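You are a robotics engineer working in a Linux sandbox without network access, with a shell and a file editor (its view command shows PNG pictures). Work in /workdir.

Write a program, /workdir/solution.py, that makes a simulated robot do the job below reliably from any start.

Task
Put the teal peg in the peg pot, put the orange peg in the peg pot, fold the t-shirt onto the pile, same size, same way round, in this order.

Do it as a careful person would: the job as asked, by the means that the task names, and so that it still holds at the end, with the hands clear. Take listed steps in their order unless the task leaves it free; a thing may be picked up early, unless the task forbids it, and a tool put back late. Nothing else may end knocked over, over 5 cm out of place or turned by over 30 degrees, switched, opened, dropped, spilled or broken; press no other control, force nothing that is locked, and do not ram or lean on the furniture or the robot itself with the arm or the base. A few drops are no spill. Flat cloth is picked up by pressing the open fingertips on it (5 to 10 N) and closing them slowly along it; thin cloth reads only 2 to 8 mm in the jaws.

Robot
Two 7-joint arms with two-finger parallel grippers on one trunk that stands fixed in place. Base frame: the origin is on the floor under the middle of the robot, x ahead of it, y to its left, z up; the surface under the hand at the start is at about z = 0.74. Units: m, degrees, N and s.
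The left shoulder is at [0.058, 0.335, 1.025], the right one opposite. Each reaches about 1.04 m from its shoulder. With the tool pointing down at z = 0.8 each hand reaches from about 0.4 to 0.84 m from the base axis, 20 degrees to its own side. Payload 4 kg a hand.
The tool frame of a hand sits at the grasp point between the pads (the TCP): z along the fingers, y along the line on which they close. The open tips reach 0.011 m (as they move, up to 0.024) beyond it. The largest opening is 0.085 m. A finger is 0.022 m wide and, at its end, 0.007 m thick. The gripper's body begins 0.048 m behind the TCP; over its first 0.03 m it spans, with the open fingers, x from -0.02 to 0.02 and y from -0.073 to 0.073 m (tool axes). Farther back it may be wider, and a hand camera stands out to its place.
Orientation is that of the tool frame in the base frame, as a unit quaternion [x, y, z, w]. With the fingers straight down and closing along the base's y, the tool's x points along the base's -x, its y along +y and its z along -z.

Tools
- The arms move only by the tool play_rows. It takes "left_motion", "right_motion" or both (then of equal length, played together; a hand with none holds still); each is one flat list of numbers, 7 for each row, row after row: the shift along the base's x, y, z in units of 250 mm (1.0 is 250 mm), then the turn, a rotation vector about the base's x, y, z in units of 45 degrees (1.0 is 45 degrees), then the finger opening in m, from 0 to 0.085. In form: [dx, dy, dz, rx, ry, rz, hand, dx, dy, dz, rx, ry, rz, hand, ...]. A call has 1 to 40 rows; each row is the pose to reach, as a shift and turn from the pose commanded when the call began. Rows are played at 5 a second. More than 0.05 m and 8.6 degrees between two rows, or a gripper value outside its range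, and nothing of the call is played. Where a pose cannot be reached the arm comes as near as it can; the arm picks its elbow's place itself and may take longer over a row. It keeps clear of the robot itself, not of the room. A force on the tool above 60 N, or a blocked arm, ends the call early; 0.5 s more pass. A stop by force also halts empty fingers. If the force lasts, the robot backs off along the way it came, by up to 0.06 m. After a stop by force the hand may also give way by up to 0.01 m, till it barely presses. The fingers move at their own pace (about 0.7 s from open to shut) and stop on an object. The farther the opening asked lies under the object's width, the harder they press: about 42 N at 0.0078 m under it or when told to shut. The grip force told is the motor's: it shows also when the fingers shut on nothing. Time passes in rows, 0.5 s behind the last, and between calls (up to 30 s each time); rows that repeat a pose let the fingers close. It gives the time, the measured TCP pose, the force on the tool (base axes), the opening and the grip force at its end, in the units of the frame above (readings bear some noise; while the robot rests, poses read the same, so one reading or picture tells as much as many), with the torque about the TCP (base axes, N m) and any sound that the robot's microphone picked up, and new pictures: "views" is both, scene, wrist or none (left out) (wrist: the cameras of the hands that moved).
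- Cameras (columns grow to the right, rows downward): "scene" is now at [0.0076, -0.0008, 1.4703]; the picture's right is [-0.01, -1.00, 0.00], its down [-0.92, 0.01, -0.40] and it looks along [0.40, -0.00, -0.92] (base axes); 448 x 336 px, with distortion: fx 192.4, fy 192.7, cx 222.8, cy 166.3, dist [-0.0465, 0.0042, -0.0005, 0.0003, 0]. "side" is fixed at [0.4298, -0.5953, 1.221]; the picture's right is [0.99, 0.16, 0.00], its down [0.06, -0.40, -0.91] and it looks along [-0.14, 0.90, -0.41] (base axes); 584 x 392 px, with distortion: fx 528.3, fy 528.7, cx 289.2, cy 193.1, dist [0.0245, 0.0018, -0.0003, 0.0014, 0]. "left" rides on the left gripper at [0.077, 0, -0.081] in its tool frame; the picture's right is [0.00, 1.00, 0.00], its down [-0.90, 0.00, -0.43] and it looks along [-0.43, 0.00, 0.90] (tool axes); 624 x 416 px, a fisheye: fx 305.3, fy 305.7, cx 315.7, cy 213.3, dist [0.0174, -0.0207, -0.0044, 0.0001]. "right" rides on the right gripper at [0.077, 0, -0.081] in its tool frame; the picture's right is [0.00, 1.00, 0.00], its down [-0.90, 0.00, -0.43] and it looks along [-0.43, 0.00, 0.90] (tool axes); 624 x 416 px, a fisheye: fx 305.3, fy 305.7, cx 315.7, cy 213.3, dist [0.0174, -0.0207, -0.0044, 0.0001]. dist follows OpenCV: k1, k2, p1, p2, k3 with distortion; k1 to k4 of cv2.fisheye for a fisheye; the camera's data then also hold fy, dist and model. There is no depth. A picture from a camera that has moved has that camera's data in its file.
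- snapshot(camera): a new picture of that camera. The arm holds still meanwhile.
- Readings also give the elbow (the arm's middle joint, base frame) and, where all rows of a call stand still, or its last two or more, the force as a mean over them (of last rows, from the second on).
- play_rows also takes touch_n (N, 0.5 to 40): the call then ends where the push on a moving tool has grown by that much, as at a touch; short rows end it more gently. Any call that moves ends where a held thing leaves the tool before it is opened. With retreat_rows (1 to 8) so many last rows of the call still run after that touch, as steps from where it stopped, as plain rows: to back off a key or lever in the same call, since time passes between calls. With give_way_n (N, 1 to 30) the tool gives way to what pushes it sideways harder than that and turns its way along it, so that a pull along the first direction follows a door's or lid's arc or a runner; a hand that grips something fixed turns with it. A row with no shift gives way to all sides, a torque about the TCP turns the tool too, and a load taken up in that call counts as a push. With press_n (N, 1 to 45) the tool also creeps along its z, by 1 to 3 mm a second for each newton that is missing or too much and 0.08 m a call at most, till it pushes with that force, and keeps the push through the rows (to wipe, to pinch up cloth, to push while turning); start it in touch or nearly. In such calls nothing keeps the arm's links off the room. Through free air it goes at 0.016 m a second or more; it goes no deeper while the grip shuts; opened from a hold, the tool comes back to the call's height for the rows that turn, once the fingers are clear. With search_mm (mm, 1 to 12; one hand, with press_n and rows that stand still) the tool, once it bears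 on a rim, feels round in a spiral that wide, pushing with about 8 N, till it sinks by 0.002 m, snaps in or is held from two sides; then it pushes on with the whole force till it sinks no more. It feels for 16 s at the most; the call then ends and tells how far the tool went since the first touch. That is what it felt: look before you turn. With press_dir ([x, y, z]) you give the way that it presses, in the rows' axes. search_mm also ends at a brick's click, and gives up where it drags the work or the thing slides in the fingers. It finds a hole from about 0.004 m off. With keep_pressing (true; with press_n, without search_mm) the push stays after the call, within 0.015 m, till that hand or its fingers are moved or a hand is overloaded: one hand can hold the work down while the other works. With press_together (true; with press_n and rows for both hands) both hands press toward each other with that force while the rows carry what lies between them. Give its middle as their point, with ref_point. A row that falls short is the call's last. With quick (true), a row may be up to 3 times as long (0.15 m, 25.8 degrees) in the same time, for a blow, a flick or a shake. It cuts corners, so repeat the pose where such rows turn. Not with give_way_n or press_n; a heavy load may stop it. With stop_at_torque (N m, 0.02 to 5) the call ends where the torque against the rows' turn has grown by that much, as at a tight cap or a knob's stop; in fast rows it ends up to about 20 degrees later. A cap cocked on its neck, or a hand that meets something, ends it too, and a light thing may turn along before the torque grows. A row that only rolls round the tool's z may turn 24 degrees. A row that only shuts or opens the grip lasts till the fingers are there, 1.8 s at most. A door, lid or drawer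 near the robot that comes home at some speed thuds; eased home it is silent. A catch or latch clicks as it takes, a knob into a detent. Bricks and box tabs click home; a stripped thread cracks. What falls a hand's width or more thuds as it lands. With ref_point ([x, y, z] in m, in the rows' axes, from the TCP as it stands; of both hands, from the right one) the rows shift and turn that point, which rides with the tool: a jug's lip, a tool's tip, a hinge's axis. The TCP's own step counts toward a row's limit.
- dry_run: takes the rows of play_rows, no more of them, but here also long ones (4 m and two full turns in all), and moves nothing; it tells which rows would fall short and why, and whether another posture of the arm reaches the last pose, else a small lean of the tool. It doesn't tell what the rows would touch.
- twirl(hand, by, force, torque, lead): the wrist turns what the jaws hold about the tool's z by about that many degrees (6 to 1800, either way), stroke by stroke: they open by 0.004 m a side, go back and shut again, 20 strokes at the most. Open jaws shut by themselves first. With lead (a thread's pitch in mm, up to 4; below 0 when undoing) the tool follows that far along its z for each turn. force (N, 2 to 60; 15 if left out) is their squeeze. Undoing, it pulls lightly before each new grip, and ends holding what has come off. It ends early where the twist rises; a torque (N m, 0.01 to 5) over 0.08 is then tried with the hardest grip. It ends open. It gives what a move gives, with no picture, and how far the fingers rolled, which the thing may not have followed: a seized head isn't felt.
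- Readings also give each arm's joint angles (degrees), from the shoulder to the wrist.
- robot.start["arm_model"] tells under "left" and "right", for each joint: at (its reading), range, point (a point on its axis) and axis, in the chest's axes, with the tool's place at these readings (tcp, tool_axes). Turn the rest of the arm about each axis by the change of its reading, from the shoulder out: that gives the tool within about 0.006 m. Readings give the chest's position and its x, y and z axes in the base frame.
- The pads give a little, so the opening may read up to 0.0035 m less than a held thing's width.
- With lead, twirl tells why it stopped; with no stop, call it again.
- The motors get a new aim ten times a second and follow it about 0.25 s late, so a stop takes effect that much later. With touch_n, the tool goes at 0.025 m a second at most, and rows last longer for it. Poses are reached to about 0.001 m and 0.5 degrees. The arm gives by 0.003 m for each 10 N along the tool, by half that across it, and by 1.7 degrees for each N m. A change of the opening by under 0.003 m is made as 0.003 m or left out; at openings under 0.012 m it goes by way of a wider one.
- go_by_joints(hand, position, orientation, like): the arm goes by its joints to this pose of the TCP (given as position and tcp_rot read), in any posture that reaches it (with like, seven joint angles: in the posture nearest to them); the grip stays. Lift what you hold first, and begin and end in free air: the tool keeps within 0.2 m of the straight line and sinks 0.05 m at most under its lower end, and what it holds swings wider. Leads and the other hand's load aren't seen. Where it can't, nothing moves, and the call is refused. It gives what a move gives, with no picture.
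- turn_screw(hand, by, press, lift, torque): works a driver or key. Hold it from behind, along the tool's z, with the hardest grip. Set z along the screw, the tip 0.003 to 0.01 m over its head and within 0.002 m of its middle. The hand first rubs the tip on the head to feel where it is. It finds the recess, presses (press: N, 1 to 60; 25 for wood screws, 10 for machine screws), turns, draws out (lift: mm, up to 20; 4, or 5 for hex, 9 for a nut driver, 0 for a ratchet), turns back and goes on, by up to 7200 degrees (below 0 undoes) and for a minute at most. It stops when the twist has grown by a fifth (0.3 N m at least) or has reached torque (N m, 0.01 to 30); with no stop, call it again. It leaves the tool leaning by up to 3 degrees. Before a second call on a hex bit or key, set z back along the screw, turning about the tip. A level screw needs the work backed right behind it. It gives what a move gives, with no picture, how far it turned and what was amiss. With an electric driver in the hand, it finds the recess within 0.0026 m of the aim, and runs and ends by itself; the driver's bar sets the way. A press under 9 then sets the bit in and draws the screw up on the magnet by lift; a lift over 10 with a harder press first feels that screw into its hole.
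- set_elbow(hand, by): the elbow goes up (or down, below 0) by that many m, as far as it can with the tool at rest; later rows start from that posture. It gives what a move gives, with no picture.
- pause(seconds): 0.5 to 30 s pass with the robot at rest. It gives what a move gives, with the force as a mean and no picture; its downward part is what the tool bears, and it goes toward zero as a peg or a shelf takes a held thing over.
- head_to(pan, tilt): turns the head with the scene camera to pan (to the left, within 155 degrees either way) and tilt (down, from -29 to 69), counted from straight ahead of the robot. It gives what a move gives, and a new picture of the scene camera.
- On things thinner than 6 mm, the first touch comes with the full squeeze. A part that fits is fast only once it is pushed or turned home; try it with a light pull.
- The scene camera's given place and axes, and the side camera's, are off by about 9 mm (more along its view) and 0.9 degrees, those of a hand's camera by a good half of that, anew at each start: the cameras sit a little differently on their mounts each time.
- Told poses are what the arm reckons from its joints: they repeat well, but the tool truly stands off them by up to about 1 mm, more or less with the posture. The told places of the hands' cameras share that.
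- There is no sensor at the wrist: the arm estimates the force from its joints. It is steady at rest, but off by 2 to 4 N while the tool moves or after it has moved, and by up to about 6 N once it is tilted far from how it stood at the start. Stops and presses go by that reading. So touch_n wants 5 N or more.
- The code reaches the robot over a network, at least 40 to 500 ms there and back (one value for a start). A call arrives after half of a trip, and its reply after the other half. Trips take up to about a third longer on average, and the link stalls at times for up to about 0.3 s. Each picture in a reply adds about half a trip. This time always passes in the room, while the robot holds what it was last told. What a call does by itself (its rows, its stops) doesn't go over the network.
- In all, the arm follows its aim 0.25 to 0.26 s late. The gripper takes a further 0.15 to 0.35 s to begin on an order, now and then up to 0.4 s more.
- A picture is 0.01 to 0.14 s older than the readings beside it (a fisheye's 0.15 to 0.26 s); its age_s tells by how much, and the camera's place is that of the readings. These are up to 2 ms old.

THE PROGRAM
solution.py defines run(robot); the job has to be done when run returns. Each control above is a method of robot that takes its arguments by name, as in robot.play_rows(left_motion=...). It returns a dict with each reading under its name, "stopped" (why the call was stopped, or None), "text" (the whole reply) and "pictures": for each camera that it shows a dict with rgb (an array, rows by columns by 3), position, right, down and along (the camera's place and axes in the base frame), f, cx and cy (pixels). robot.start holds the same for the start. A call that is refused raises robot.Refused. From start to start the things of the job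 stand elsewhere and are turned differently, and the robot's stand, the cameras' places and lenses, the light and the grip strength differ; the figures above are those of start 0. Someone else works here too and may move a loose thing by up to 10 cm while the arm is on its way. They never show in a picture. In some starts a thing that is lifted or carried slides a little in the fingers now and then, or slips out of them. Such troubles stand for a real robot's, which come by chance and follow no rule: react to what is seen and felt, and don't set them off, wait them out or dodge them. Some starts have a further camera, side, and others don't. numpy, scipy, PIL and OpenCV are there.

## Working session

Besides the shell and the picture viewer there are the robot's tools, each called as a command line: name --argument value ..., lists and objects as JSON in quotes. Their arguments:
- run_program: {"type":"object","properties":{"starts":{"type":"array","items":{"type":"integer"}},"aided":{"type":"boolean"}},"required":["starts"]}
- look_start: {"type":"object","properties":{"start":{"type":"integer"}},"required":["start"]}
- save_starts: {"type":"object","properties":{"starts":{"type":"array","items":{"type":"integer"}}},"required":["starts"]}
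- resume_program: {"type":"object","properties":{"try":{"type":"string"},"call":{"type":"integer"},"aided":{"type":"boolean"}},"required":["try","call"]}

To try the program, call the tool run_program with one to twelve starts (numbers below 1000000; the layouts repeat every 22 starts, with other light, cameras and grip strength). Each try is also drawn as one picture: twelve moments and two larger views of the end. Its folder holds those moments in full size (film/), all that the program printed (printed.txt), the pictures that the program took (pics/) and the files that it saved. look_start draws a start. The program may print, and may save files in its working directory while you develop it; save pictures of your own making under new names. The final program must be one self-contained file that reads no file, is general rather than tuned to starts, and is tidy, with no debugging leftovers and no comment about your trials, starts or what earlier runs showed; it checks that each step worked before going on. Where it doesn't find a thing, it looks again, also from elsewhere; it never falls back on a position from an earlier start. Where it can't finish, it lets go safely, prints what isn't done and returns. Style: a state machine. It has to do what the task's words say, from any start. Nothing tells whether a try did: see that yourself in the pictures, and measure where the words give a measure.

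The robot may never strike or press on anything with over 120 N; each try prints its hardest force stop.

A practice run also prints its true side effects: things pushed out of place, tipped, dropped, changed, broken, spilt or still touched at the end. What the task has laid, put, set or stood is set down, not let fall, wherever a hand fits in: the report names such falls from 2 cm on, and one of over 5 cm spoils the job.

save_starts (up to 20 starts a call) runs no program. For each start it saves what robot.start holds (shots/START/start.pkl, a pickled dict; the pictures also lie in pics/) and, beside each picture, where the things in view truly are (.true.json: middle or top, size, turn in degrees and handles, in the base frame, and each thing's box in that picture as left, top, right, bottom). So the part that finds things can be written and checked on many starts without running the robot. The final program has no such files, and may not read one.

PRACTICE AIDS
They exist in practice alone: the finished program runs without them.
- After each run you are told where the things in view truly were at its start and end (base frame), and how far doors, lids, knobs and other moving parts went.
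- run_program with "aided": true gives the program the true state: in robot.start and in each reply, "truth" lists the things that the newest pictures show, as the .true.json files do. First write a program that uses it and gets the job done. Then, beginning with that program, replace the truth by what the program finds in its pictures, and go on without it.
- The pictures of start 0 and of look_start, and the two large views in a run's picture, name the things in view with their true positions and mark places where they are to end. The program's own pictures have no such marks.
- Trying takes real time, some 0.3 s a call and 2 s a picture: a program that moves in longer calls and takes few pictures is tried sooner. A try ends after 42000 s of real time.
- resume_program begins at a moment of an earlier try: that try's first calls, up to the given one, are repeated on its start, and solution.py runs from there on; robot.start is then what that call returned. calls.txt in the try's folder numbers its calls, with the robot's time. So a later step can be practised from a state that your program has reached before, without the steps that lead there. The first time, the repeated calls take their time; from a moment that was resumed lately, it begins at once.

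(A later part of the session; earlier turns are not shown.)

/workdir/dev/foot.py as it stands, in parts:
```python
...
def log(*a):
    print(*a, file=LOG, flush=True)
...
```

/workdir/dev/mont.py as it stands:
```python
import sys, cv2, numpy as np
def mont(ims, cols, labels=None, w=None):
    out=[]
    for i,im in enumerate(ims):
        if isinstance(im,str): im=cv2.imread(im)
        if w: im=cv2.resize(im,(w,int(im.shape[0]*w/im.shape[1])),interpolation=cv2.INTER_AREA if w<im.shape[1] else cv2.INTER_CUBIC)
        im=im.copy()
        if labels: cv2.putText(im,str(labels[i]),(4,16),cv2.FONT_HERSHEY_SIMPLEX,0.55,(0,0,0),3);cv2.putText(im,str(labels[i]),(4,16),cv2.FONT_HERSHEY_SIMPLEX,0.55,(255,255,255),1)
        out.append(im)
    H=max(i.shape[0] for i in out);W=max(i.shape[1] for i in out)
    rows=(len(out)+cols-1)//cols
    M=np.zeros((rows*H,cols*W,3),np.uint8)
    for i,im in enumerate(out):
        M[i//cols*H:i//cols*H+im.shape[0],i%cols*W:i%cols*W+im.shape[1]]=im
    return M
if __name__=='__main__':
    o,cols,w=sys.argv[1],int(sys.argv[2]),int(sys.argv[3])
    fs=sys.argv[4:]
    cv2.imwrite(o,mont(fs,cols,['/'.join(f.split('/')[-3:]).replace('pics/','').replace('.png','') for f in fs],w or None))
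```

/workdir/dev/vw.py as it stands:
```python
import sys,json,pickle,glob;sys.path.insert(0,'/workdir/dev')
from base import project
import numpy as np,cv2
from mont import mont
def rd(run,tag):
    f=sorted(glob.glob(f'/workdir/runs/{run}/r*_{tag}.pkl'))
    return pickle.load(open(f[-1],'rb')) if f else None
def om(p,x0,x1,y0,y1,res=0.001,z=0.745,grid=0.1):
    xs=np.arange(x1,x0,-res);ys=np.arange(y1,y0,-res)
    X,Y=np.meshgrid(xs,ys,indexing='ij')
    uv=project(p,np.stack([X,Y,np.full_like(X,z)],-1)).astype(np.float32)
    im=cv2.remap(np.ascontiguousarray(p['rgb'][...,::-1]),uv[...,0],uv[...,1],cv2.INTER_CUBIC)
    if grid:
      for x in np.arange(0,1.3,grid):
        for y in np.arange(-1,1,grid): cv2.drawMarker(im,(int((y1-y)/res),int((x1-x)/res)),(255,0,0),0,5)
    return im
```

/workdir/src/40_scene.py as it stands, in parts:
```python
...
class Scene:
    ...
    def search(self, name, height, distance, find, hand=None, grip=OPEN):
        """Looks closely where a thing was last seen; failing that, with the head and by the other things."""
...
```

View /workdir/tmp/a.png

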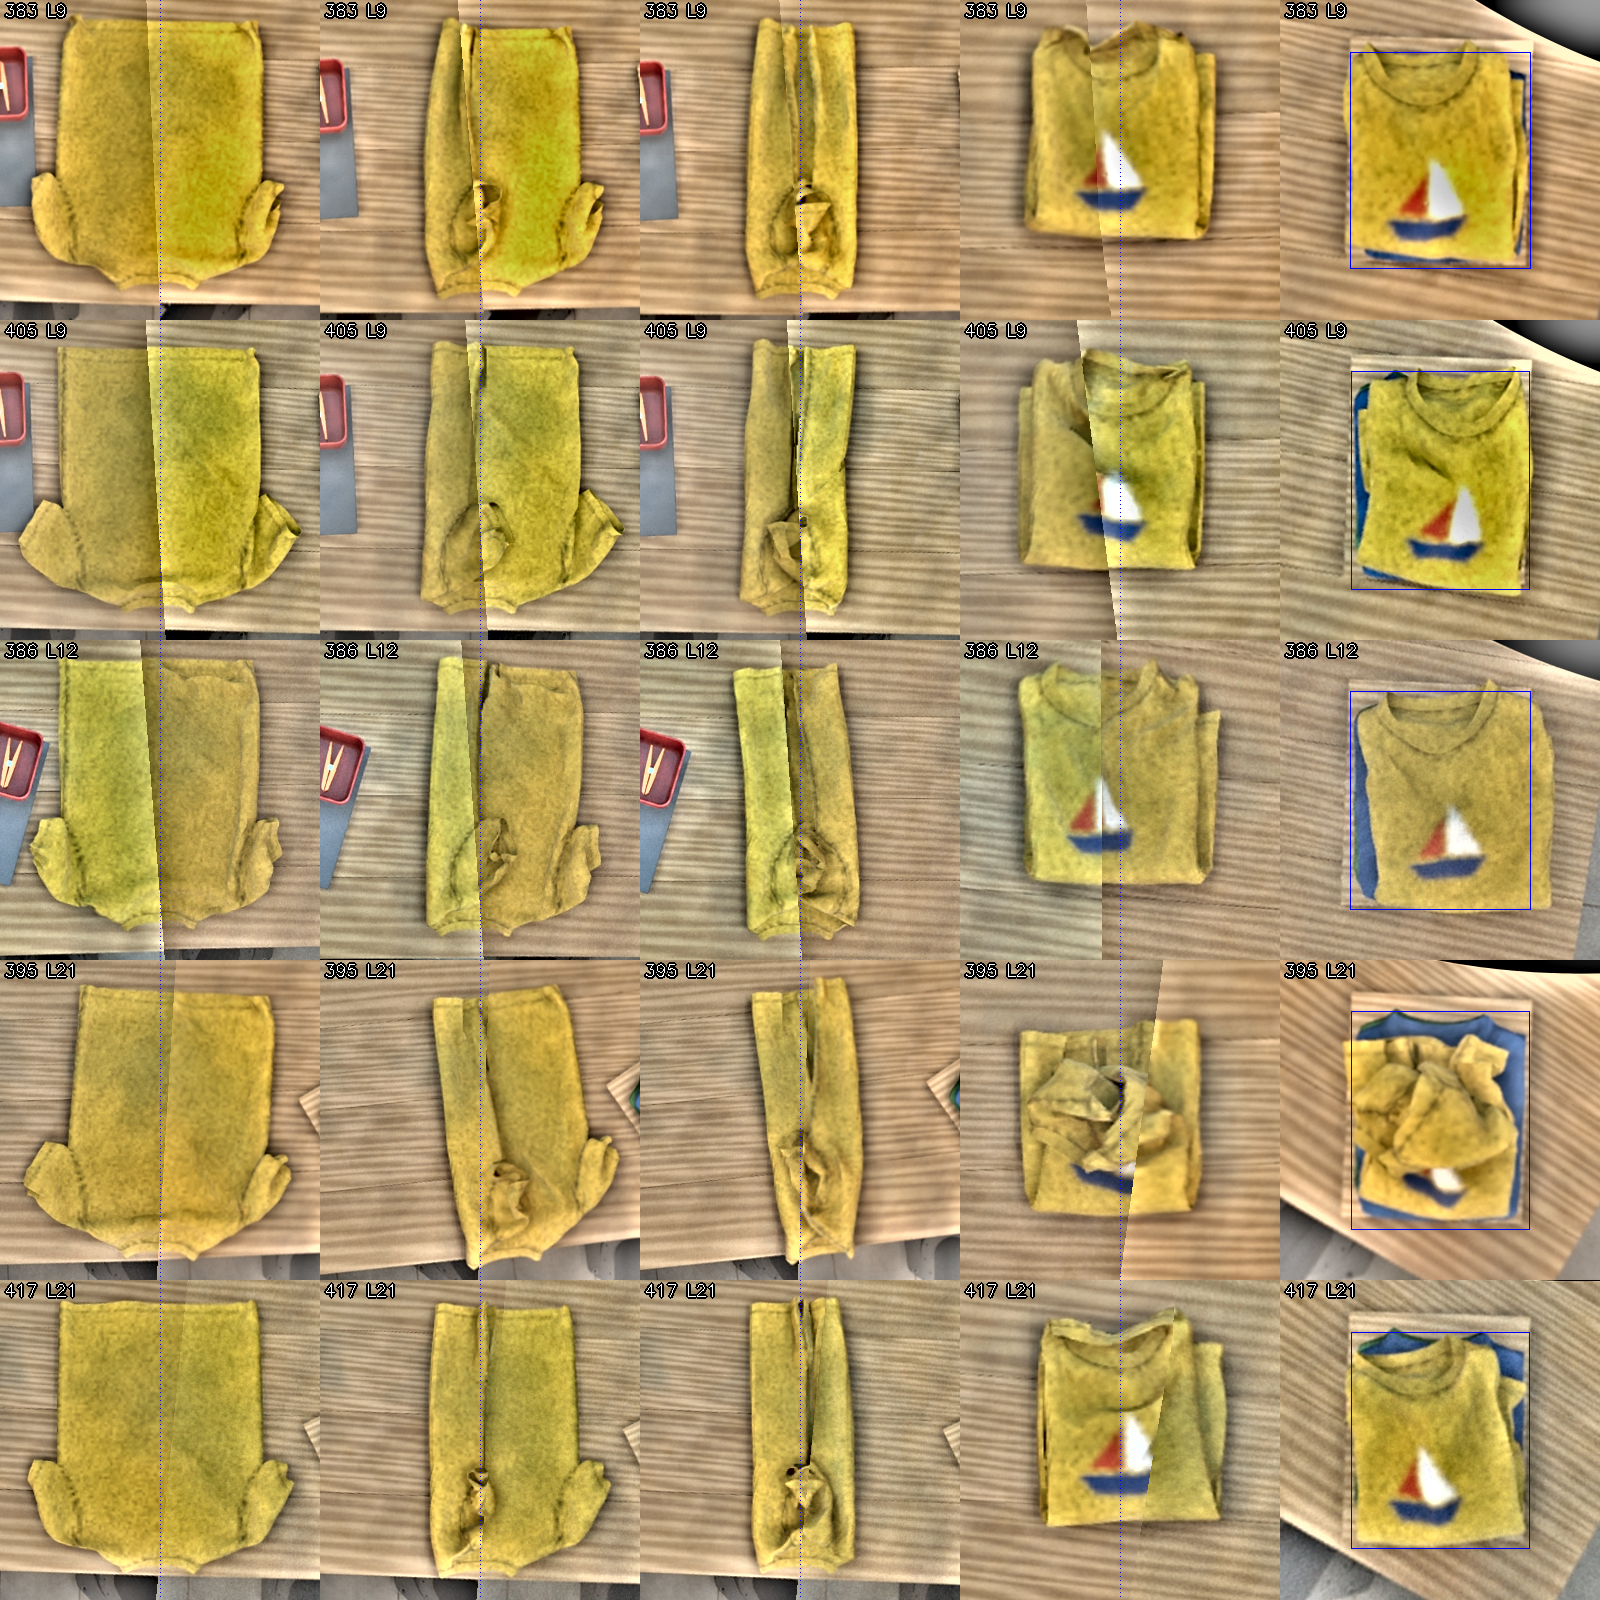

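```bash
cd /workdir && for n in 395 417; do awk '/^== fold_across/,/^== stack/' runs/028_start$n/log.txt | cut -c1-330; done; ls runs/028_start395/film; tail -30 runs/028_start395/calls.txt | cut -c1-150; cat dev/foot.py; cat dev/var.py
```

```text
== fold_across
    CREEP 0.0
79 [+3919] fold_across pinch<pinch play_rows n25 t263.6  | l [0.455, 0.284, 0.793] F[0.6, 1.5, 0.1] w0.04 j[-24, 40, -31, 114, 14, 31, -100] | r [0.491, 0.136, 0.793] F[-0.1, 0.2, -0.1] w0.0392 j[24, 60, -41, 72, 35, 51, 22]
80 [+3951] fold_across pinch<pinch play_rows n2 t264.8  | l [0.456, 0.283, 0.764] F[-0.9, -0.3, 2.6] w0.04 j[-22, 43, -28, 115, 15, 26, -101] | r [0.492, 0.136, 0.764] F[-1.4, -0.7, 5.7] w0.0392 j[24, 62, -40, 73, 36, 48, 22]
81 [+4184] fold_across pinch<pinch play_rows n2 t270.7  | l [0.454, 0.283, 0.766] F[-1.3, 2.7, 11.2] w0.004 j[-22, 43, -28, 115, 15, 27, -100] | r [0.491, 0.136, 0.766] F[-2.3, -1.0, 8.7] w0.002 j[24, 62, -40, 73, 36, 48, 22]
82 [+4263] fold_across pinch<pinch play_rows n2 t272.8  | r [0.496, 0.136, 0.779] F[0.4, -1.1, 1.3] w0.0452 j[24, 61, -40, 72, 35, 50, 23]
83 [+4303] fold_across pinch<pinch play_rows n2 t273.9  | r [0.496, 0.136, 0.764] F[2.4, -2.1, 3.0] w0.0452 j[24, 62, -40, 72, 36, 48, 23]
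84 [+4418] fold_across pinch<pinch play_rows n2 t276.6  | r [0.496, 0.137, 0.766] F[-0.5, -1.2, 7.8] w0.002 j[24, 63, -40, 72, 37, 49, 22]
85 [+4486] fold_across pinch<pinch play_rows n2 t278.3  | r [0.502, 0.135, 0.779] F[1.5, 0.5, 2.8] w0.0504 j[23, 62, -41, 71, 36, 50, 23]
86 [+4530] fold_across pinch<pinch play_rows n2 t279.4  | r [0.501, 0.135, 0.763] F[3.3, 0.0, 4.7] w0.0504 j[24, 63, -40, 71, 36, 49, 23]
87 [+4764] fold_across pinch<pinch play_rows n2 t285.2  | r [0.501, 0.136, 0.766] F[0.5, 0.5, 8.1] w0.0024 j[24, 63, -40, 71, 36, 49, 23]
    PINCH {'tag': 'fold_across', 'call': 79, 'hands': {'left': ([0.4557, 0.2791, 0.7397], 268.2, 0.04, 0.004), 'right': ([0.5015, 0.1403, 0.7397], 268.2, 0.049999999999999996, 0.0024)}}
88 [+4865] fold_across carry<carry play_rows n12 t288.6  | l [0.727, 0.275, 0.785] F[-1.6, -0.5, -0.2] w0.004 j[-10, 67, -28, 48, 14, 68, -95] | r [0.666, 0.128, 0.786] F[0.0, 0.0, 2.4] w0.0024 j[24, 75, -42, 33, 33, 67, 45]
89 [+4930] fold_across release<fold_across play_rows n6 t291.1  | l [0.775, 0.274, 0.835] F[0.0, 0.1, -1.2] w0.03 j[-7, 69, -27, 33, 13, 76, -93] | r [0.714, 0.124, 0.835] F[2.5, 1.1, 2.0] w0.0304 j[21, 73, -45, 33, 35, 63, 47]
90 [+4970] fold_across look<spread play_rows n26 t296.9  | l [0.696, 0.323, 1.017] F[1.3, 1.9, -0.6] w0.0852 j[-6, 52, -24, 34, 18, 96, -96] | r [0.641, 0.052, 1.013] F[2.1, -0.7, 1.1] w0.0852 j[28, 50, -16, 38, 14, 81, -130]
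      TRUE own [[0.783, 0.224, 0.755], [0.798, 0.171, 0.752], [0.682, 0.21, 0.747], [0.717, 0.189, 0.77]] neck [0.653, 0.246, 0.763] open 0.22 top 0.817 corners [[0.609, 0.291, 0.754], [0.601, 0.141, 0.75], [0.795, 0.13, 0.742], [0.789, 0.296, 0.753]]
    spread {'origin': [0.5978, 0.206], 'angle': -1.8} len 0.205 area 0.0317
== stack
== fold_across
    CREEP -0.0
95 [+4835] fold_across pinch<pinch play_rows n25 t307.6  | l [0.417, 0.306, 0.793] F[3.1, 0.3, 0.1] w0.0403 j[-28, 36, -30, 122, 11, 25, -101] | r [0.43, 0.16, 0.793] F[1.8, 0.7, 0.0] w0.0403 j[28, 58, -41, 77, 35, 49, 21]
96 [+4862] fold_across pinch<pinch play_rows n2 t308.7  | l [0.418, 0.306, 0.766] F[2.9, 0.8, 7.3] w0.0406 j[-26, 40, -27, 124, 13, 20, -101] | r [0.43, 0.161, 0.766] F[0.9, -0.2, 5.1] w0.0403 j[29, 60, -39, 78, 36, 45, 20]
97 [+5049] fold_across pinch<pinch play_rows n2 t314.6  | l [0.42, 0.306, 0.767] F[3.1, 0.9, 13.1] w0.0038 j[-26, 40, -26, 123, 13, 20, -101] | r [0.431, 0.161, 0.767] F[3.7, 1.7, 7.6] w0.0038 j[29, 60, -39, 78, 37, 45, 20]
    PINCH {'tag': 'fold_across', 'call': 95, 'hands': {'left': ([0.418, 0.301, 0.7397], 274.0, 0.04, 0.0038), 'right': ([0.4287, 0.1641, 0.7397], 274.0, 0.04, 0.0038)}}
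98 [+5193] fold_across carry<carry play_rows n15 t318.2  | l [0.799, 0.332, 0.786] F[2.0, -1.1, 2.1] w0.0032 j[-11, 74, -25, 30, 12, 72, -92] | r [0.802, 0.174, 0.782] F[1.0, 2.9, 0.4] w0.0035 j[21, 82, -46, 29, 39, 39, 56]
99 [+5261] fold_across release<fold_across play_rows n6 t320.7  | l [0.844, 0.337, 0.836] F[1.7, 0.2, -0.2] w0.0304 j[-12, 70, -28, 32, 14, 64, -92] | r [0.848, 0.176, 0.833] F[0.7, 3.0, -2.0] w0.0294 j[20, 82, -48, 27, 38, 32, 60]
100 [+5287] fold_across look<spread play_rows n28 t327.2  | l [0.7, 0.373, 1.017] F[-0.5, -0.7, 0.7] w0.0851 j[-10, 51, -23, 36, 18, 94, -97] | r [0.665, 0.092, 1.008] F[2.3, 1.8, 1.4] w0.0851 j[31, 54, -14, 31, 13, 80, -125]
      TRUE own [[0.823, 0.254, 0.757], [0.821, 0.221, 0.749], [0.744, 0.215, 0.749], [0.715, 0.269, 0.749]] neck [0.81, 0.275, 0.776] open 0.24 top 0.792 corners [[0.629, 0.319, 0.758], [0.648, 0.156, 0.747], [0.826, 0.164, 0.751], [0.835, 0.334, 0.767]]
    spread {'origin': [0.6315, 0.2471], 'angle': 4.0} len 0.222 area 0.034
== stack
00_0s.png
01_18s.png
02_46s.png
03_64s.png
04_81s.png
05_104s.png
06_135s.png
07_162s.png
08_200s.png
09_244s.png
10_314s.png
11_357s.png
83 273.9 s play_rows
84 276.6 s play_rows
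85 278.3 s play_rows
86 279.4 s play_rows
87 285.2 s play_rows
88 288.6 s play_rows
89 291.1 s play_rows
90 296.9 s play_rows
91 300.2 s play_rows
92 303.3 s go_by_joints
93 307.4 s play_rows
94 310.8 s play_rows
95 311.9 s play_rows
96 314.2 s play_rows
97 315.8 s play_rows
98 316.9 s play_rows
99 319.2 s play_rows
100 320.7 s play_rows
101 321.8 s play_rows
102 324.3 s play_rows
103 329.2 s play_rows
104 331.3 s play_rows
105 334.5 s play_rows
106 339.3 s play_rows
107 343.2 s go_by_joints
108 345.6 s play_rows
109 348.9 s go_by_joints
110 350.7 s play_rows
111 353.5 s play_rows
112 356.9 s play_rows


# ---- development harness
import time, os, re, sys, pickle, traceback
T0 = time.time()
N = int(re.search(r"start(\d+)", os.getcwd()).group(1))
LOG = open('log.txt', 'w')
TAG = ['init']; CNT = [0]
def log(*a):
    print(*a, file=LOG, flush=True)
class Spy:
    def __init__(s, robot):
        s.r = robot; s.start = robot.start; s.Refused = robot.Refused
    def __getattr__(s, name):
        f = getattr(s.r, name)
        def g(**k):
            CNT[0] += 1
            try: r = f(**k)
            except s.Refused as e:
                log(CNT[0], TAG[0], name, 'REFUSED', e); raise
            n = max([len(k[m]) // 7 for m in ('left_motion', 'right_motion') if m in k], default=0)
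            who = sys._getframe(1); chain = []
            while who and len(chain) < 6:
                chain.append(who.f_code.co_name); who = who.f_back
            chain = [c for c in chain if c not in ('play', 'move', 'g', 'run', '<lambda>', 'w')][:2]
            if 'left_position' in r:
                log(f"{CNT[0]} [+{time.time()-T0:.0f}] {TAG[0]} {'<'.join(chain)} {name} n{n} t{r['time_s']} {r['stopped'] or ''}",
                    *[f"| {h[0]} {np.round(r[h+'_position'],3).tolist()} F{r[h+'_wrist_force']} w{r[h+'_gripper_width']} j{np.round(r[h+'_joint angles']).astype(int).tolist()}" for h in HANDS if name != 'play_rows' or h + '_motion' in k])
            for l in r['text'].split('\n'):
                if not re.match(r'(time_s|left_|right_|left joints|right joints|chest|head pan)', l): log('     !', l[:300])
            if r.get('pictures'):
                for t in r.get('truth') or []:
                    if 'yellow' in t['name'] and 'own_corners' in t: log('      TRUE own', t['own_corners'], 'neck', t['neck'], 'open', t['lies_open'], 'top', t['top_z'], 'corners', t['corners']); break
                pickle.dump(r, open(f'r{CNT[0]:03d}_{TAG[0]}.pkl', 'wb'))
            return r
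        return g
def _wrap_state(name):
    f = getattr(Job, name)
    def w(self):
        TAG[0] = name; log('==', name); return f(self)
    w.__name__ = name; setattr(Job, name, w)
for _n, _v in list(vars(Job).items()):
    if callable(_v) and hasattr(_v, '__code__') and _v.__code__.co_argcount == 1 and _n not in ('run', 'not_done', 'first_ready'): _wrap_state(_n)
_smooth = Job.smooth_out
def smooth_out(self):
    r = _smooth(self)
    return self.free_shoulders if FORCE and not self.visits[self.free_shoulders] else r
Job.smooth_out = smooth_out
_recover = Job.recover
def recover(self, state):
    log('== RECOVER', traceback.format_exc().split('\n')[-6:-2]); return _recover(self, state)
Job.recover = recover
_carry = Handling.carry
def carry(self, *a, **k):
    _carry(self, *a, **k)
    if (SNAP or TAG[0] == 'free_shoulders') and 'side' in self.arms.robot.start['pictures']: self.arms.robot.snapshot(camera='side')
Handling.carry = carry
_pinch = Handling.pinch
def pinch(self, grips, *a, **k):
    c = CNT[0] + 1; ok = _pinch(self, grips, *a, **k)
    log('    PINCH', dict(tag=TAG[0], call=c, hands={h: (p.tips.round(4).tolist(), round(float(p.yaw), 1), float(p.grip), float(self.arms.width(h))) for h, p in ((h, g.pose) for h, g in ok.items())}))
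    return ok
Handling.pinch = pinch
_flight = Transfer.flight
def flight(self):
    log('    SHORT', round(float(self.shortfall), 3), self.skew, self.behind); return _flight(self)
Transfer.flight = flight
_creep = Transfer.creep
def creep(self):
    v = _creep(self); log('    CREEP', round(float(v), 4)); return v
Transfer.creep = creep
_calibrate = Scene.calibrate
def calibrate(self, hand):
    _calibrate(self, hand); log('    CAL', hand, np.round(self.offset[hand], 4).tolist(), round(float(self.clarity[hand]), 2))
Scene.calibrate = calibrate
_shift = Stacking.shift
def shift(self, outline, by):
    log('    SHIFT', np.round(by, 4).tolist()); return _shift(self, outline, by)
Stacking.shift = shift
_finish = Job.finish
def finish(self):
    log('    STACKED', self.stacked)
    while NUDGES:
        TAG[0] = 'nudge'; pile = self.scene.pile
        outline = find_shirt(self.scene.photos, pile.centre, PILE_TOP + 0.012)
        self.stacking.shift(outline, pile.frame.point(*NUDGES.pop(0)) - pile.centre); self.scene.on_pile()
    return _finish(self)
Job.finish = finish
def _spy_result(cls, name):
    f = getattr(cls, name)
    def w(self, *a, **k):
        v = f(self, *a, **k)
        d = lambda fr: dict(origin=np.round(fr.origin, 4).tolist(), angle=round(float(fr.angle), 1))
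        if isinstance(v, Frame): log('   ', name, d(v))
        elif isinstance(v, Box): log('   ', name, a[0], d(v.frame), round(v.length, 3), round(v.width, 3))
        elif isinstance(v, Spread): log('   ', name, d(v.frame), 'len', round(v.length, 3), 'area', round(v.outline.area, 4))
        pickle.dump({h: self.offset[h] for h in HANDS}, open('offsets.pkl', 'wb'))
        return v
    setattr(cls, name, w)
for _n in ('lane', 'search', 'spread'): _spy_result(Scene, _n)
def resume(robot, batch, call, state):
    d = f'/workdir/runs/{batch}_start{N}'
    first = pickle.load(open(d + '/r000_start.pkl', 'rb')); pickle.dump(first, open('r000_start.pkl', 'wb'))
    spy = Spy(robot); spy.start = {**first, **robot.start, 'pictures': first['pictures']}; CNT[0] = call
    job = Job(spy); scene = job.scene; spy.start = first; scene.wood = Job(spy).scene.wood; job.arms.reading = robot.start
    scene.offset = pickle.load(open(d + '/offsets.pkl', 'rb')); scene.clarity = both(lambda h: 1.0)
    scene.table = find_table(Photo(first['pictures']['scene'], scene.wood['scene']))
    keep = {}
    for l in open(d + '/log.txt'):
        m = re.match(r'(\d+) \[', l)
        if m and int(m.group(1)) > call: break
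        m = re.match(r' +(search \w+|spread) (\{.*\}) (?:len )?(\S+) (?:area )?(\S+)', l)
        if m: keep[m.group(1)] = l; f = eval(m.group(2)); keep[m.group(1), 0] = Box(Frame(np.array(f['origin']), f['angle']), float(m.group(3)), float(m.group(4)))
    for k, l in keep.items():
        if isinstance(k, str): log(l.rstrip())
    scene.pile, scene.pot = keep['search pile', 0], keep['search pot', 0]; scene.mat = scene.pot
    scene.roughly.update(pile=scene.pile.centre, pot=scene.pot.centre)
    b = keep['spread', 0]
    pickle.dump(robot.start, open(f'r{call:03d}_resumed.pkl', 'wb')); pickle.dump(scene.offset, open('offsets.pkl', 'wb'))
    if all(h in robot.start['pictures'] for h in HANDS):
        job.shirt = Spread(find_shirt([scene.photo(h) for h in HANDS], b.frame.point(b.length / 2, 0), CLOTH), b.frame)
        job.shirt = job.shirt.centred(*((0.52, 0.92) if 'side' in state or 'smooth' in state else (0.15, 0.8))) if state != 'fold_right_side' else job.shirt
    job.survey = getattr(job, state)
    try: job.run()
    except Stuck as reason: print('Stuck:', reason)
_run = run
def run(robot):
    globals().update(VAR.get(N, {})); log(VAR.get(N, {}))
    try:
        if N in RESUME: return resume(robot, *RESUME[N])
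        pickle.dump(robot.start, open('r000_start.pkl', 'wb'))
        _run(Spy(robot))
    except Exception:
        log(traceback.format_exc()); print(traceback.format_exc()[-300:])
SNAP = False
RESUME = {}
NUDGES = []
FORCE = False
VAR = {}
```

```bash
cd /workdir && awk '/^== smooth_out/,/^== fold_across/' runs/028_start395/log.txt | cut -c1-260 | grep -E "TRUE|spread|PINCH|==|lane"; cat dev/neck3.py; cat dev/collect.py; cat dev/lib.py
```

```text
== smooth_out
    lane {'origin': [0.3881, 0.2501], 'angle': -1.9}
    PINCH {'tag': 'smooth_out', 'call': 47, 'hands': {'left': ([0.4727, 0.3556, 0.7385], 75.4, 0.03, 0.002), 'right': ([0.4816, 0.1151, 0.7385], 108.9, 0.03, 0.0036)}}
53 [+2216] smooth_out look<spread play_rows n25 t174.0  | l [0.609, 0.363, 1.017] F[-1.1, -0.8, -0.3] w0.0832 j[-3, 34, 1, 64, -1, 81, -84] | r [0.58, 0.104, 1.017] F[0.2, 0.2, 0.1] w0.0852 j[39, 53, -4, 29, 3, 92, -133]
      TRUE own [[0.825, 0.355, 0.752], [0.791, 0.069, 0.758], [0.506, 0.065, 0.75], [0.498, 0.454, 0.741]] neck [0.396, 0.249, 0.742] open 0.92 top 0.769 corners [[0.461, 0.07, 0.751], [0.795, 0.062, 0.751], [0.828, 0.364, 0.747], [0.496, 0.458, 0.751]]
    spread {'origin': [0.3832, 0.2502], 'angle': -1.9} len 0.443 area 0.137
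== fold_left_side
    PINCH {'tag': 'fold_left_side', 'call': 55, 'hands': {'right': ([0.5071, 0.449, 0.746], 213.4, 0.03, 0.0036)}}
    PINCH {'tag': 'fold_left_side', 'call': 59, 'hands': {'left': ([0.8013, 0.3527, 0.7423], 173.4, 0.03, 0.0032)}}
65 [+2931] fold_left_side look<spread play_rows n20 t212.9  | l [0.613, 0.346, 1.017] F[0.8, 2.0, -0.9] w0.0848 j[-7, 35, -10, 63, 5, 82, -85] | r [0.571, 0.095, 1.017] F[0.2, 0.1, 0.5] w0.0852 j[39, 52, -3, 30, 2, 94, -136]
      TRUE own [[0.793, 0.213, 0.754], [0.793, 0.084, 0.758], [0.51, 0.042, 0.75], [0.486, 0.18, 0.765]] neck [0.375, 0.209, 0.742] open 0.64 top 0.783 corners [[0.365, 0.263, 0.741], [0.447, 0.058, 0.748], [0.798, 0.078, 0.751], [0.8, 0.282, 0.753]]
    spread {'origin': [0.3694, 0.2537], 'angle': -6.6} len 0.45 area 0.0939
== fold_right_side
    PINCH {'tag': 'fold_right_side', 'call': 68, 'hands': {'left': ([0.4789, 0.0422, 0.7385], 133.4, 0.03, 0.0024)}}
    PINCH {'tag': 'fold_right_side', 'call': 72, 'hands': {'right': ([0.7731, 0.0769, 0.7433], 173.4, 0.03, 0.004)}}
78 [+3890] fold_right_side look<spread play_rows n20 t257.1  | l [0.607, 0.347, 1.018] F[1.1, 0.1, -0.9] w0.0848 j[-18, 37, -31, 64, 18, 83, -94] | r [0.564, 0.096, 1.018] F[1.0, 0.8, -0.2] w0.0852 j[39, 51, -4, 33, 3, 92, -136]
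      TRUE own [[0.796, 0.216, 0.756], [0.808, 0.169, 0.762], [0.548, 0.24, 0.771], [0.494, 0.203, 0.761]] neck [0.375, 0.21, 0.742] open 0.42 top 0.79 corners [[0.366, 0.264, 0.742], [0.372, 0.168, 0.755], [0.809, 0.132, 0.742], [0.801, 0.284, 0.753]]
    spread {'origin': [0.3688, 0.2537], 'angle': -6.6} len 0.455 area 0.0619
== fold_across
import sys; sys.path.insert(0,'/workdir/dev')
from flat import *
def q3(self):
    lefts = np.arange(-0.13, 0.13, 0.002); ends = [self.end(-1, left) for left in lefts]; probes = np.array([-0.023, -0.004, 0.0, 0.004, 0.021])
    def so(middle,half):
        corners = []
        for sign in (1, -1):
            inside, *corner, outside = np.interp(middle + sign * (half+probes), lefts, ends); corners.append((inside + outside) / 2 - min(corner))
        return (min(corners) + np.mean(corners)) / 2
    return max((so(m,h),m,h) for m in np.arange(-0.04, 0.04, 0.001) for h in (.045,.051,.057,.063))
R=[]
for key,L in D.items():
    for i,e in enumerate(L[2:]):
        s=sp(e)
        if s.length<.33 or s.width(.52,.92)<.28: continue
        s=s.centred(.52,.92); q,m,h=q3(s); R.append((round(q*1e3,1),f'{key[0][1:]}/{key[1]}#{i}',round(m*1e3),round(h*1e3),round(s.length*1e3)))
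R.sort(); print(len(R)); print(*R[:22],sep='\n')
# caches the outlines of all two-handed looks: tmp/outl.pkl {(batch,start):[(k,points,handframe angle)]}
import sys,os; sys.path.insert(0,'/workdir/dev')
from ev import *
from multiprocessing import Pool
F='/workdir/tmp/outl.pkl'
def one(key):
    R=Run(*key); out=[]
    for k in [k for k in R.looks if k and len(R.looks[k])==2]:
        phs=R.photos(k); g=[p.ground([p.project(pose_of(p.data).pos+pose_of(p.data).rot.apply(CAMERA+.36*CLEAR_SIGHT))],CLOTH)[0] for p in phs]
        o=find_shirt(phs,np.mean(g,0),CLOTH)
        if o: out.append((k,o.points,heading(g[0]-g[1])-90,np.mean(g,0)))
    return key,out
if __name__=='__main__':
    D=pickle.load(open(F,'rb')) if os.path.exists(F) else {}
    keys=[(b,int(d.split('start')[-1])) for b in sys.argv[1].split(',') for d in sorted(glob.glob(f'/workdir/runs/{b}_start*'))]
    with Pool(2) as p: D.update(dict(p.map(one,[k for k in keys if k not in D])))
    pickle.dump(D,open(F,'wb'))
import sys,glob,pickle,json,time
sys.path.insert(0,'/workdir/dev')
for _f in sorted(glob.glob('/workdir/src/*.py')): exec(compile(open(_f).read(),_f,'exec'))
from vw import rd,om
from mont import mont
from base import heap_frame
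np.set_printoptions(precision=3,suppress=True,linewidth=200)
class P_:
    def __init__(s,r,h): s.pos=np.array(r[h+'_position']); s.rot=Rot.from_quat(r[h+'_tcp_rot'])
def truth(r,name):
    for t in r.get('truth') or []:
        if name in t['name'] and 'centre' in t: return t

import functools,types
Photo.__init__.__defaults__=(np.array([0.14,-0.26]),)+Photo.__init__.__defaults__[1:]
def scene_of(start):
    rb=types.SimpleNamespace(start=start); return Scene(rb,Arms(rb))
@functools.lru_cache(None)
def woods(run): return scene_of(pickle.load(open(run+'/r000_start.pkl','rb'))).wood
```

```bash
cd /workdir && awk '/^== fold_left_side/,/^== fold_right_side/' runs/028_start395/log.txt | cut -c1-330 | grep -v TRUE; echo; awk '/^== fold_left_side/,/^== fold_right_side/' runs/028_start417/log.txt | cut -c1-330 | grep -v TRUE; python - <<'EOF'
import re,glob,numpy as np
# true neck travel in each fold, over all logged runs
rows=[]
for f in sorted(glob.glob('/workdir/runs/0[12]*_start*/log.txt')):
    st=None; last={}; order=[]
    for l in open(f):
        if l.startswith('== '): st=l[3:].strip()
        m=re.search(r"TRUE own .* neck (\[.*?\])",l)
        if m: last[st]=np.array(eval(m.group(1)))
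    if all(k in last for k in ('smooth_out','fold_left_side','fold_right_side')):
        a,b,c=(last[k] for k in ('smooth_out','fold_left_side','fold_right_side'))
        n=int(f.split('start')[1].split('/')[0])
        print(f.split('/')[3],'L',n%22,np.round((b-a)[:2]*1000),np.round((c-b)[:2]*1000))
EOF
```

```text
== fold_left_side
54 [+2223] fold_left_side rest<make_way_for play_rows n8 t176.8  | l [0.349, 0.519, 1.06] F[0.5, 0.2, -0.7] w0.0832 j[-57, 7, -26, 97, 3, 77, -2]
55 [+2235] fold_left_side pinch<pinch play_rows n20 t181.4  | r [0.494, 0.441, 0.795] F[-0.9, -2.1, -0.7] w0.03 j[67, 77, -5, 32, 42, 42, -58]
56 [+2253] fold_left_side pinch<pinch play_rows n2 t182.6  | r [0.494, 0.441, 0.766] F[-1.2, -1.3, 2.4] w0.03 j[67, 79, -6, 32, 45, 40, -60]
57 [+2408] fold_left_side pinch<pinch play_rows n2 t188.5  | r [0.495, 0.44, 0.766] F[-0.1, -1.9, 4.0] w0.0036 j[67, 79, -6, 32, 45, 41, -60]
    PINCH {'tag': 'fold_left_side', 'call': 55, 'hands': {'right': ([0.5071, 0.449, 0.746], 213.4, 0.03, 0.0036)}}
58 [+2431] fold_left_side fold_side<fold_left_side play_rows n1 t189.4  | r [0.494, 0.44, 0.775] F[0.8, -0.6, -0.3] w0.0036 j[67, 78, -6, 31, 44, 42, -60]
59 [+2519] fold_left_side pinch<pinch play_rows n15 t193.1  | l [0.794, 0.353, 0.796] F[1.5, 0.0, 0.1] w0.0304 j[-15, 62, -27, 61, 29, 43, -7]
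60 [+2547] fold_left_side pinch<pinch play_rows n2 t194.2  | l [0.794, 0.353, 0.767] F[1.8, 0.8, 3.3] w0.0304 j[-15, 64, -26, 62, 30, 40, -7]
61 [+2705] fold_left_side pinch<pinch play_rows n2 t200.1  | l [0.794, 0.352, 0.768] F[-2.1, 0.4, 6.8] w0.0032 j[-14, 64, -26, 62, 30, 40, -8]
    PINCH {'tag': 'fold_left_side', 'call': 59, 'hands': {'left': ([0.8013, 0.3527, 0.7423], 173.4, 0.03, 0.0032)}}
62 [+2830] fold_left_side carry<carry play_rows n12 t203.3  | l [0.785, 0.245, 0.773] F[-0.1, 0.5, -0.3] w0.0028 j[-4, 62, -24, 63, 32, 40, -20] | r [0.481, 0.213, 0.776] F[1.6, 0.7, 2.7] w0.0036 j[48, 59, -12, 64, 20, 48, -93]
63 [+2895] fold_left_side release<fold_side play_rows n5 t205.7  | l [0.781, 0.205, 0.822] F[2.4, 0.8, -0.9] w0.03 j[0, 58, -24, 61, 30, 46, -21] | r [0.477, 0.182, 0.826] F[1.4, 0.0, -0.5] w0.0304 j[46, 52, -13, 70, 19, 49, -91]
64 [+2916] fold_left_side fold_side<fold_left_side play_rows n8 t208.0  | l [0.781, 0.206, 0.92] F[1.8, -1.0, -0.7] w0.03 j[0, 53, -26, 55, 27, 57, -17] | r [0.456, 0.137, 0.862] F[1.1, 1.2, 0.3] w0.0304 j[39, 42, -23, 90, 39, 37, -50]
65 [+2931] fold_left_side look<spread play_rows n20 t212.9  | l [0.613, 0.346, 1.017] F[0.8, 2.0, -0.9] w0.0848 j[-7, 35, -10, 63, 5, 82, -85] | r [0.571, 0.095, 1.017] F[0.2, 0.1, 0.5] w0.0852 j[39, 52, -3, 30, 2, 94, -136]
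    spread {'origin': [0.3694, 0.2537], 'angle': -6.6} len 0.45 area 0.0939
== fold_right_side

== fold_left_side
70 [+3053] fold_left_side rest<make_way_for play_rows n9 t223.2  | l [0.349, 0.52, 1.06] F[0.5, -1.0, 0.2] w0.0851 j[-57, 7, -27, 97, 3, 77, -3]
71 [+3067] fold_left_side pinch<pinch play_rows n20 t228.1  | r [0.496, 0.427, 0.795] F[2.6, 1.3, 1.0] w0.0294 j[59, 75, -20, 34, 43, 43, -42]
72 [+3086] fold_left_side pinch<pinch play_rows n2 t229.4  | r [0.496, 0.428, 0.769] F[2.2, 2.0, 5.0] w0.0301 j[60, 78, -20, 30, 43, 44, -40]
73 [+3165] fold_left_side pinch<pinch play_rows n2 t232.1  | r [0.498, 0.427, 0.769] F[2.8, 0.8, 6.1] w0.0032 j[60, 78, -20, 30, 43, 44, -40]
    PINCH {'tag': 'fold_left_side', 'call': 71, 'hands': {'right': ([0.5059, 0.4358, 0.7447], 222.1, 0.03, 0.0032)}}
74 [+3201] fold_left_side fold_side<fold_left_side play_rows n1 t233.0  | r [0.495, 0.426, 0.775] F[1.7, 0.8, 0.0] w0.0032 j[59, 77, -21, 34, 47, 42, -44]
75 [+3316] fold_left_side pinch<pinch play_rows n15 t236.9  | l [0.784, 0.405, 0.795] F[0.8, -1.5, 1.6] w0.0304 j[-17, 60, -24, 63, 29, 42, -13]
76 [+3361] fold_left_side pinch<pinch play_rows n2 t237.9  | l [0.784, 0.405, 0.766] F[1.2, -2.6, 3.5] w0.0304 j[-17, 62, -23, 64, 29, 39, -14]
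77 [+3720] fold_left_side pinch<pinch play_rows n2 t243.8  | l [0.785, 0.406, 0.767] F[0.7, -1.7, 4.7] w0.0038 j[-17, 62, -23, 64, 29, 39, -13]
    PINCH {'tag': 'fold_left_side', 'call': 75, 'hands': {'left': ([0.7924, 0.4054, 0.7423], 182.1, 0.03, 0.0038)}}
78 [+3848] fold_left_side carry<carry play_rows n12 t247.1  | l [0.793, 0.295, 0.773] F[1.1, 0.4, 2.7] w0.0035 j[-5, 62, -20, 62, 30, 41, -24] | r [0.514, 0.239, 0.774] F[2.2, 0.7, 1.0] w0.0032 j[45, 67, -21, 48, 24, 58, -81]
79 [+3932] fold_left_side release<fold_side play_rows n5 t249.5  | l [0.794, 0.255, 0.823] F[1.9, 0.3, 3.2] w0.0294 j[-2, 59, -21, 59, 28, 47, -25] | r [0.515, 0.209, 0.826] F[0.9, 0.6, 1.3] w0.0304 j[42, 60, -23, 54, 25, 59, -81]
80 [+3961] fold_left_side fold_side<fold_left_side play_rows n8 t251.8  | l [0.794, 0.255, 0.92] F[-0.4, 0.5, 0.5] w0.0294 j[-2, 54, -24, 52, 27, 60, -22] | r [0.502, 0.14, 0.863] F[2.1, 1.3, 0.1] w0.0304 j[28, 48, -35, 80, 41, 45, -34]
81 [+3978] fold_left_side look<spread play_rows n20 t256.5  | l [0.602, 0.37, 1.018] F[0.2, 0.1, 0.7] w0.0851 j[-9, 34, -9, 65, 5, 81, -91] | r [0.581, 0.105, 1.015] F[2.3, -1.6, 0.0] w0.0851 j[36, 51, -13, 35, 10, 87, -131]
    spread {'origin': [0.3848, 0.2409], 'angle': 2.1} len 0.442 area 0.1008
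== fold_right_side
016_start100 L 12 [0. 5.] [0. 1.]
016_start81 L 15 [-4.  5.] [0. 0.]
016_start84 L 18 [-3.  2.] [0. 2.]
016_start88 L 0 [0. 5.] [ 3. -1.]
016_start89 L 1 [-1.  0.] [ 1. -2.]
016_start90 L 2 [1. 2.] [1. 1.]
016_start91 L 3 [-4.  3.] [0. 1.]
016_start92 L 4 [-6.  2.] [ 2. -1.]
016_start94 L 6 [-1. -1.] [ 0. -1.]
016_start96 L 8 [-4.  2.] [ 2. -1.]
016_start98 L 10 [-2. -2.] [2. 1.]
016_start99 L 11 [-5.  7.] [ 0. -6.]
019_start200 L 2 [-7. -1.] [0. 2.]
019_start204 L 6 [-3. -3.] [-1.  0.]
019_start210 L 12 [0. 6.] [1. 0.]
019_start311 L 3 [-4.  5.] [ 3. -4.]
019_start313 L 5 [-2.  3.] [ 0. -1.]
019_start317 L 9 [-5.  5.] [0. 1.]
019_start318 L 10 [-5. -1.] [1. 0.]
019_start319 L 11 [-4.  1.] [1. 0.]
019_start320 L 12 [0. 3.] [ 0. -2.]
019_start326 L 18 [-2. -3.] [3. 1.]
019_start328 L 20 [1. 3.] [1. 0.]
019_start329 L 21 [-2.  1.] [1. 1.]
022_start330 L 0 [-3.  4.] [1. 0.]
022_start333 L 3 [-3.  1.] [-3.  6.]
022_start337 L 7 [-2. -1.] [0. 1.]
022_start339 L 9 [-6.  2.] [0. 2.]
022_start340 L 10 [-1.  2.] [0. 0.]
022_start342 L 12 [-1.  5.] [0. 3.]
022_start343 L 13 [-7.  4.] [1. 2.]
022_start345 L 15 [-1. -1.] [-1.  0.]
022_start347 L 17 [-4.  1.] [0. 2.]
022_start348 L 18 [-4.  2.] [0. 1.]
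022_start350 L 20 [-3.  4.] [ 0. -4.]
022_start351 L 21 [-7. -4.] [ 1. -4.]
023_start352 L 0 [-5. -1.] [ 0. -1.]
023_start354 L 2 [1. 7.] [3. 0.]
023_start355 L 3 [-3. -1.] [1. 1.]
023_start358 L 6 [-5.  1.] [0. 0.]
023_start359 L 7 [-3.  1.] [1. 1.]
023_start362 L 10 [1. 7.] [ 1. -2.]
023_start363 L 11 [0. 0.] [ 0. -1.]
023_start364 L 12 [-1.  4.] [-3. 25.]
023_start367 L 15 [-1.  1.] [1. 1.]
023_start368 L 16 [-2.  5.] [ 2. -2.]
023_start372 L 20 [-1.  2.] [0. 0.]
028_start383 L 9 [-2.  6.] [2. 1.]
028_start384 L 10 [-1.  0.] [0. 1.]
028_start386 L 12 [0. 3.] [ 0. -1.]
028_start389 L 15 [-1.  2.] [1. 1.]
028_start391 L 17 [-1.  0.] [0. 1.]
028_start395 L 21 [-21. -40.] [0. 1.]
028_start405 L 9 [-3.  3.] [0. 2.]
028_start406 L 10 [0. 1.] [0. 1.]
028_start408 L 12 [-6.  1.] [0. 0.]
028_start411 L 15 [-1.  0.] [3. 2.]
028_start413 L 17 [-7.  2.] [1. 0.]
028_start417 L 21 [-2.  2.] [ 6. -2.]
```

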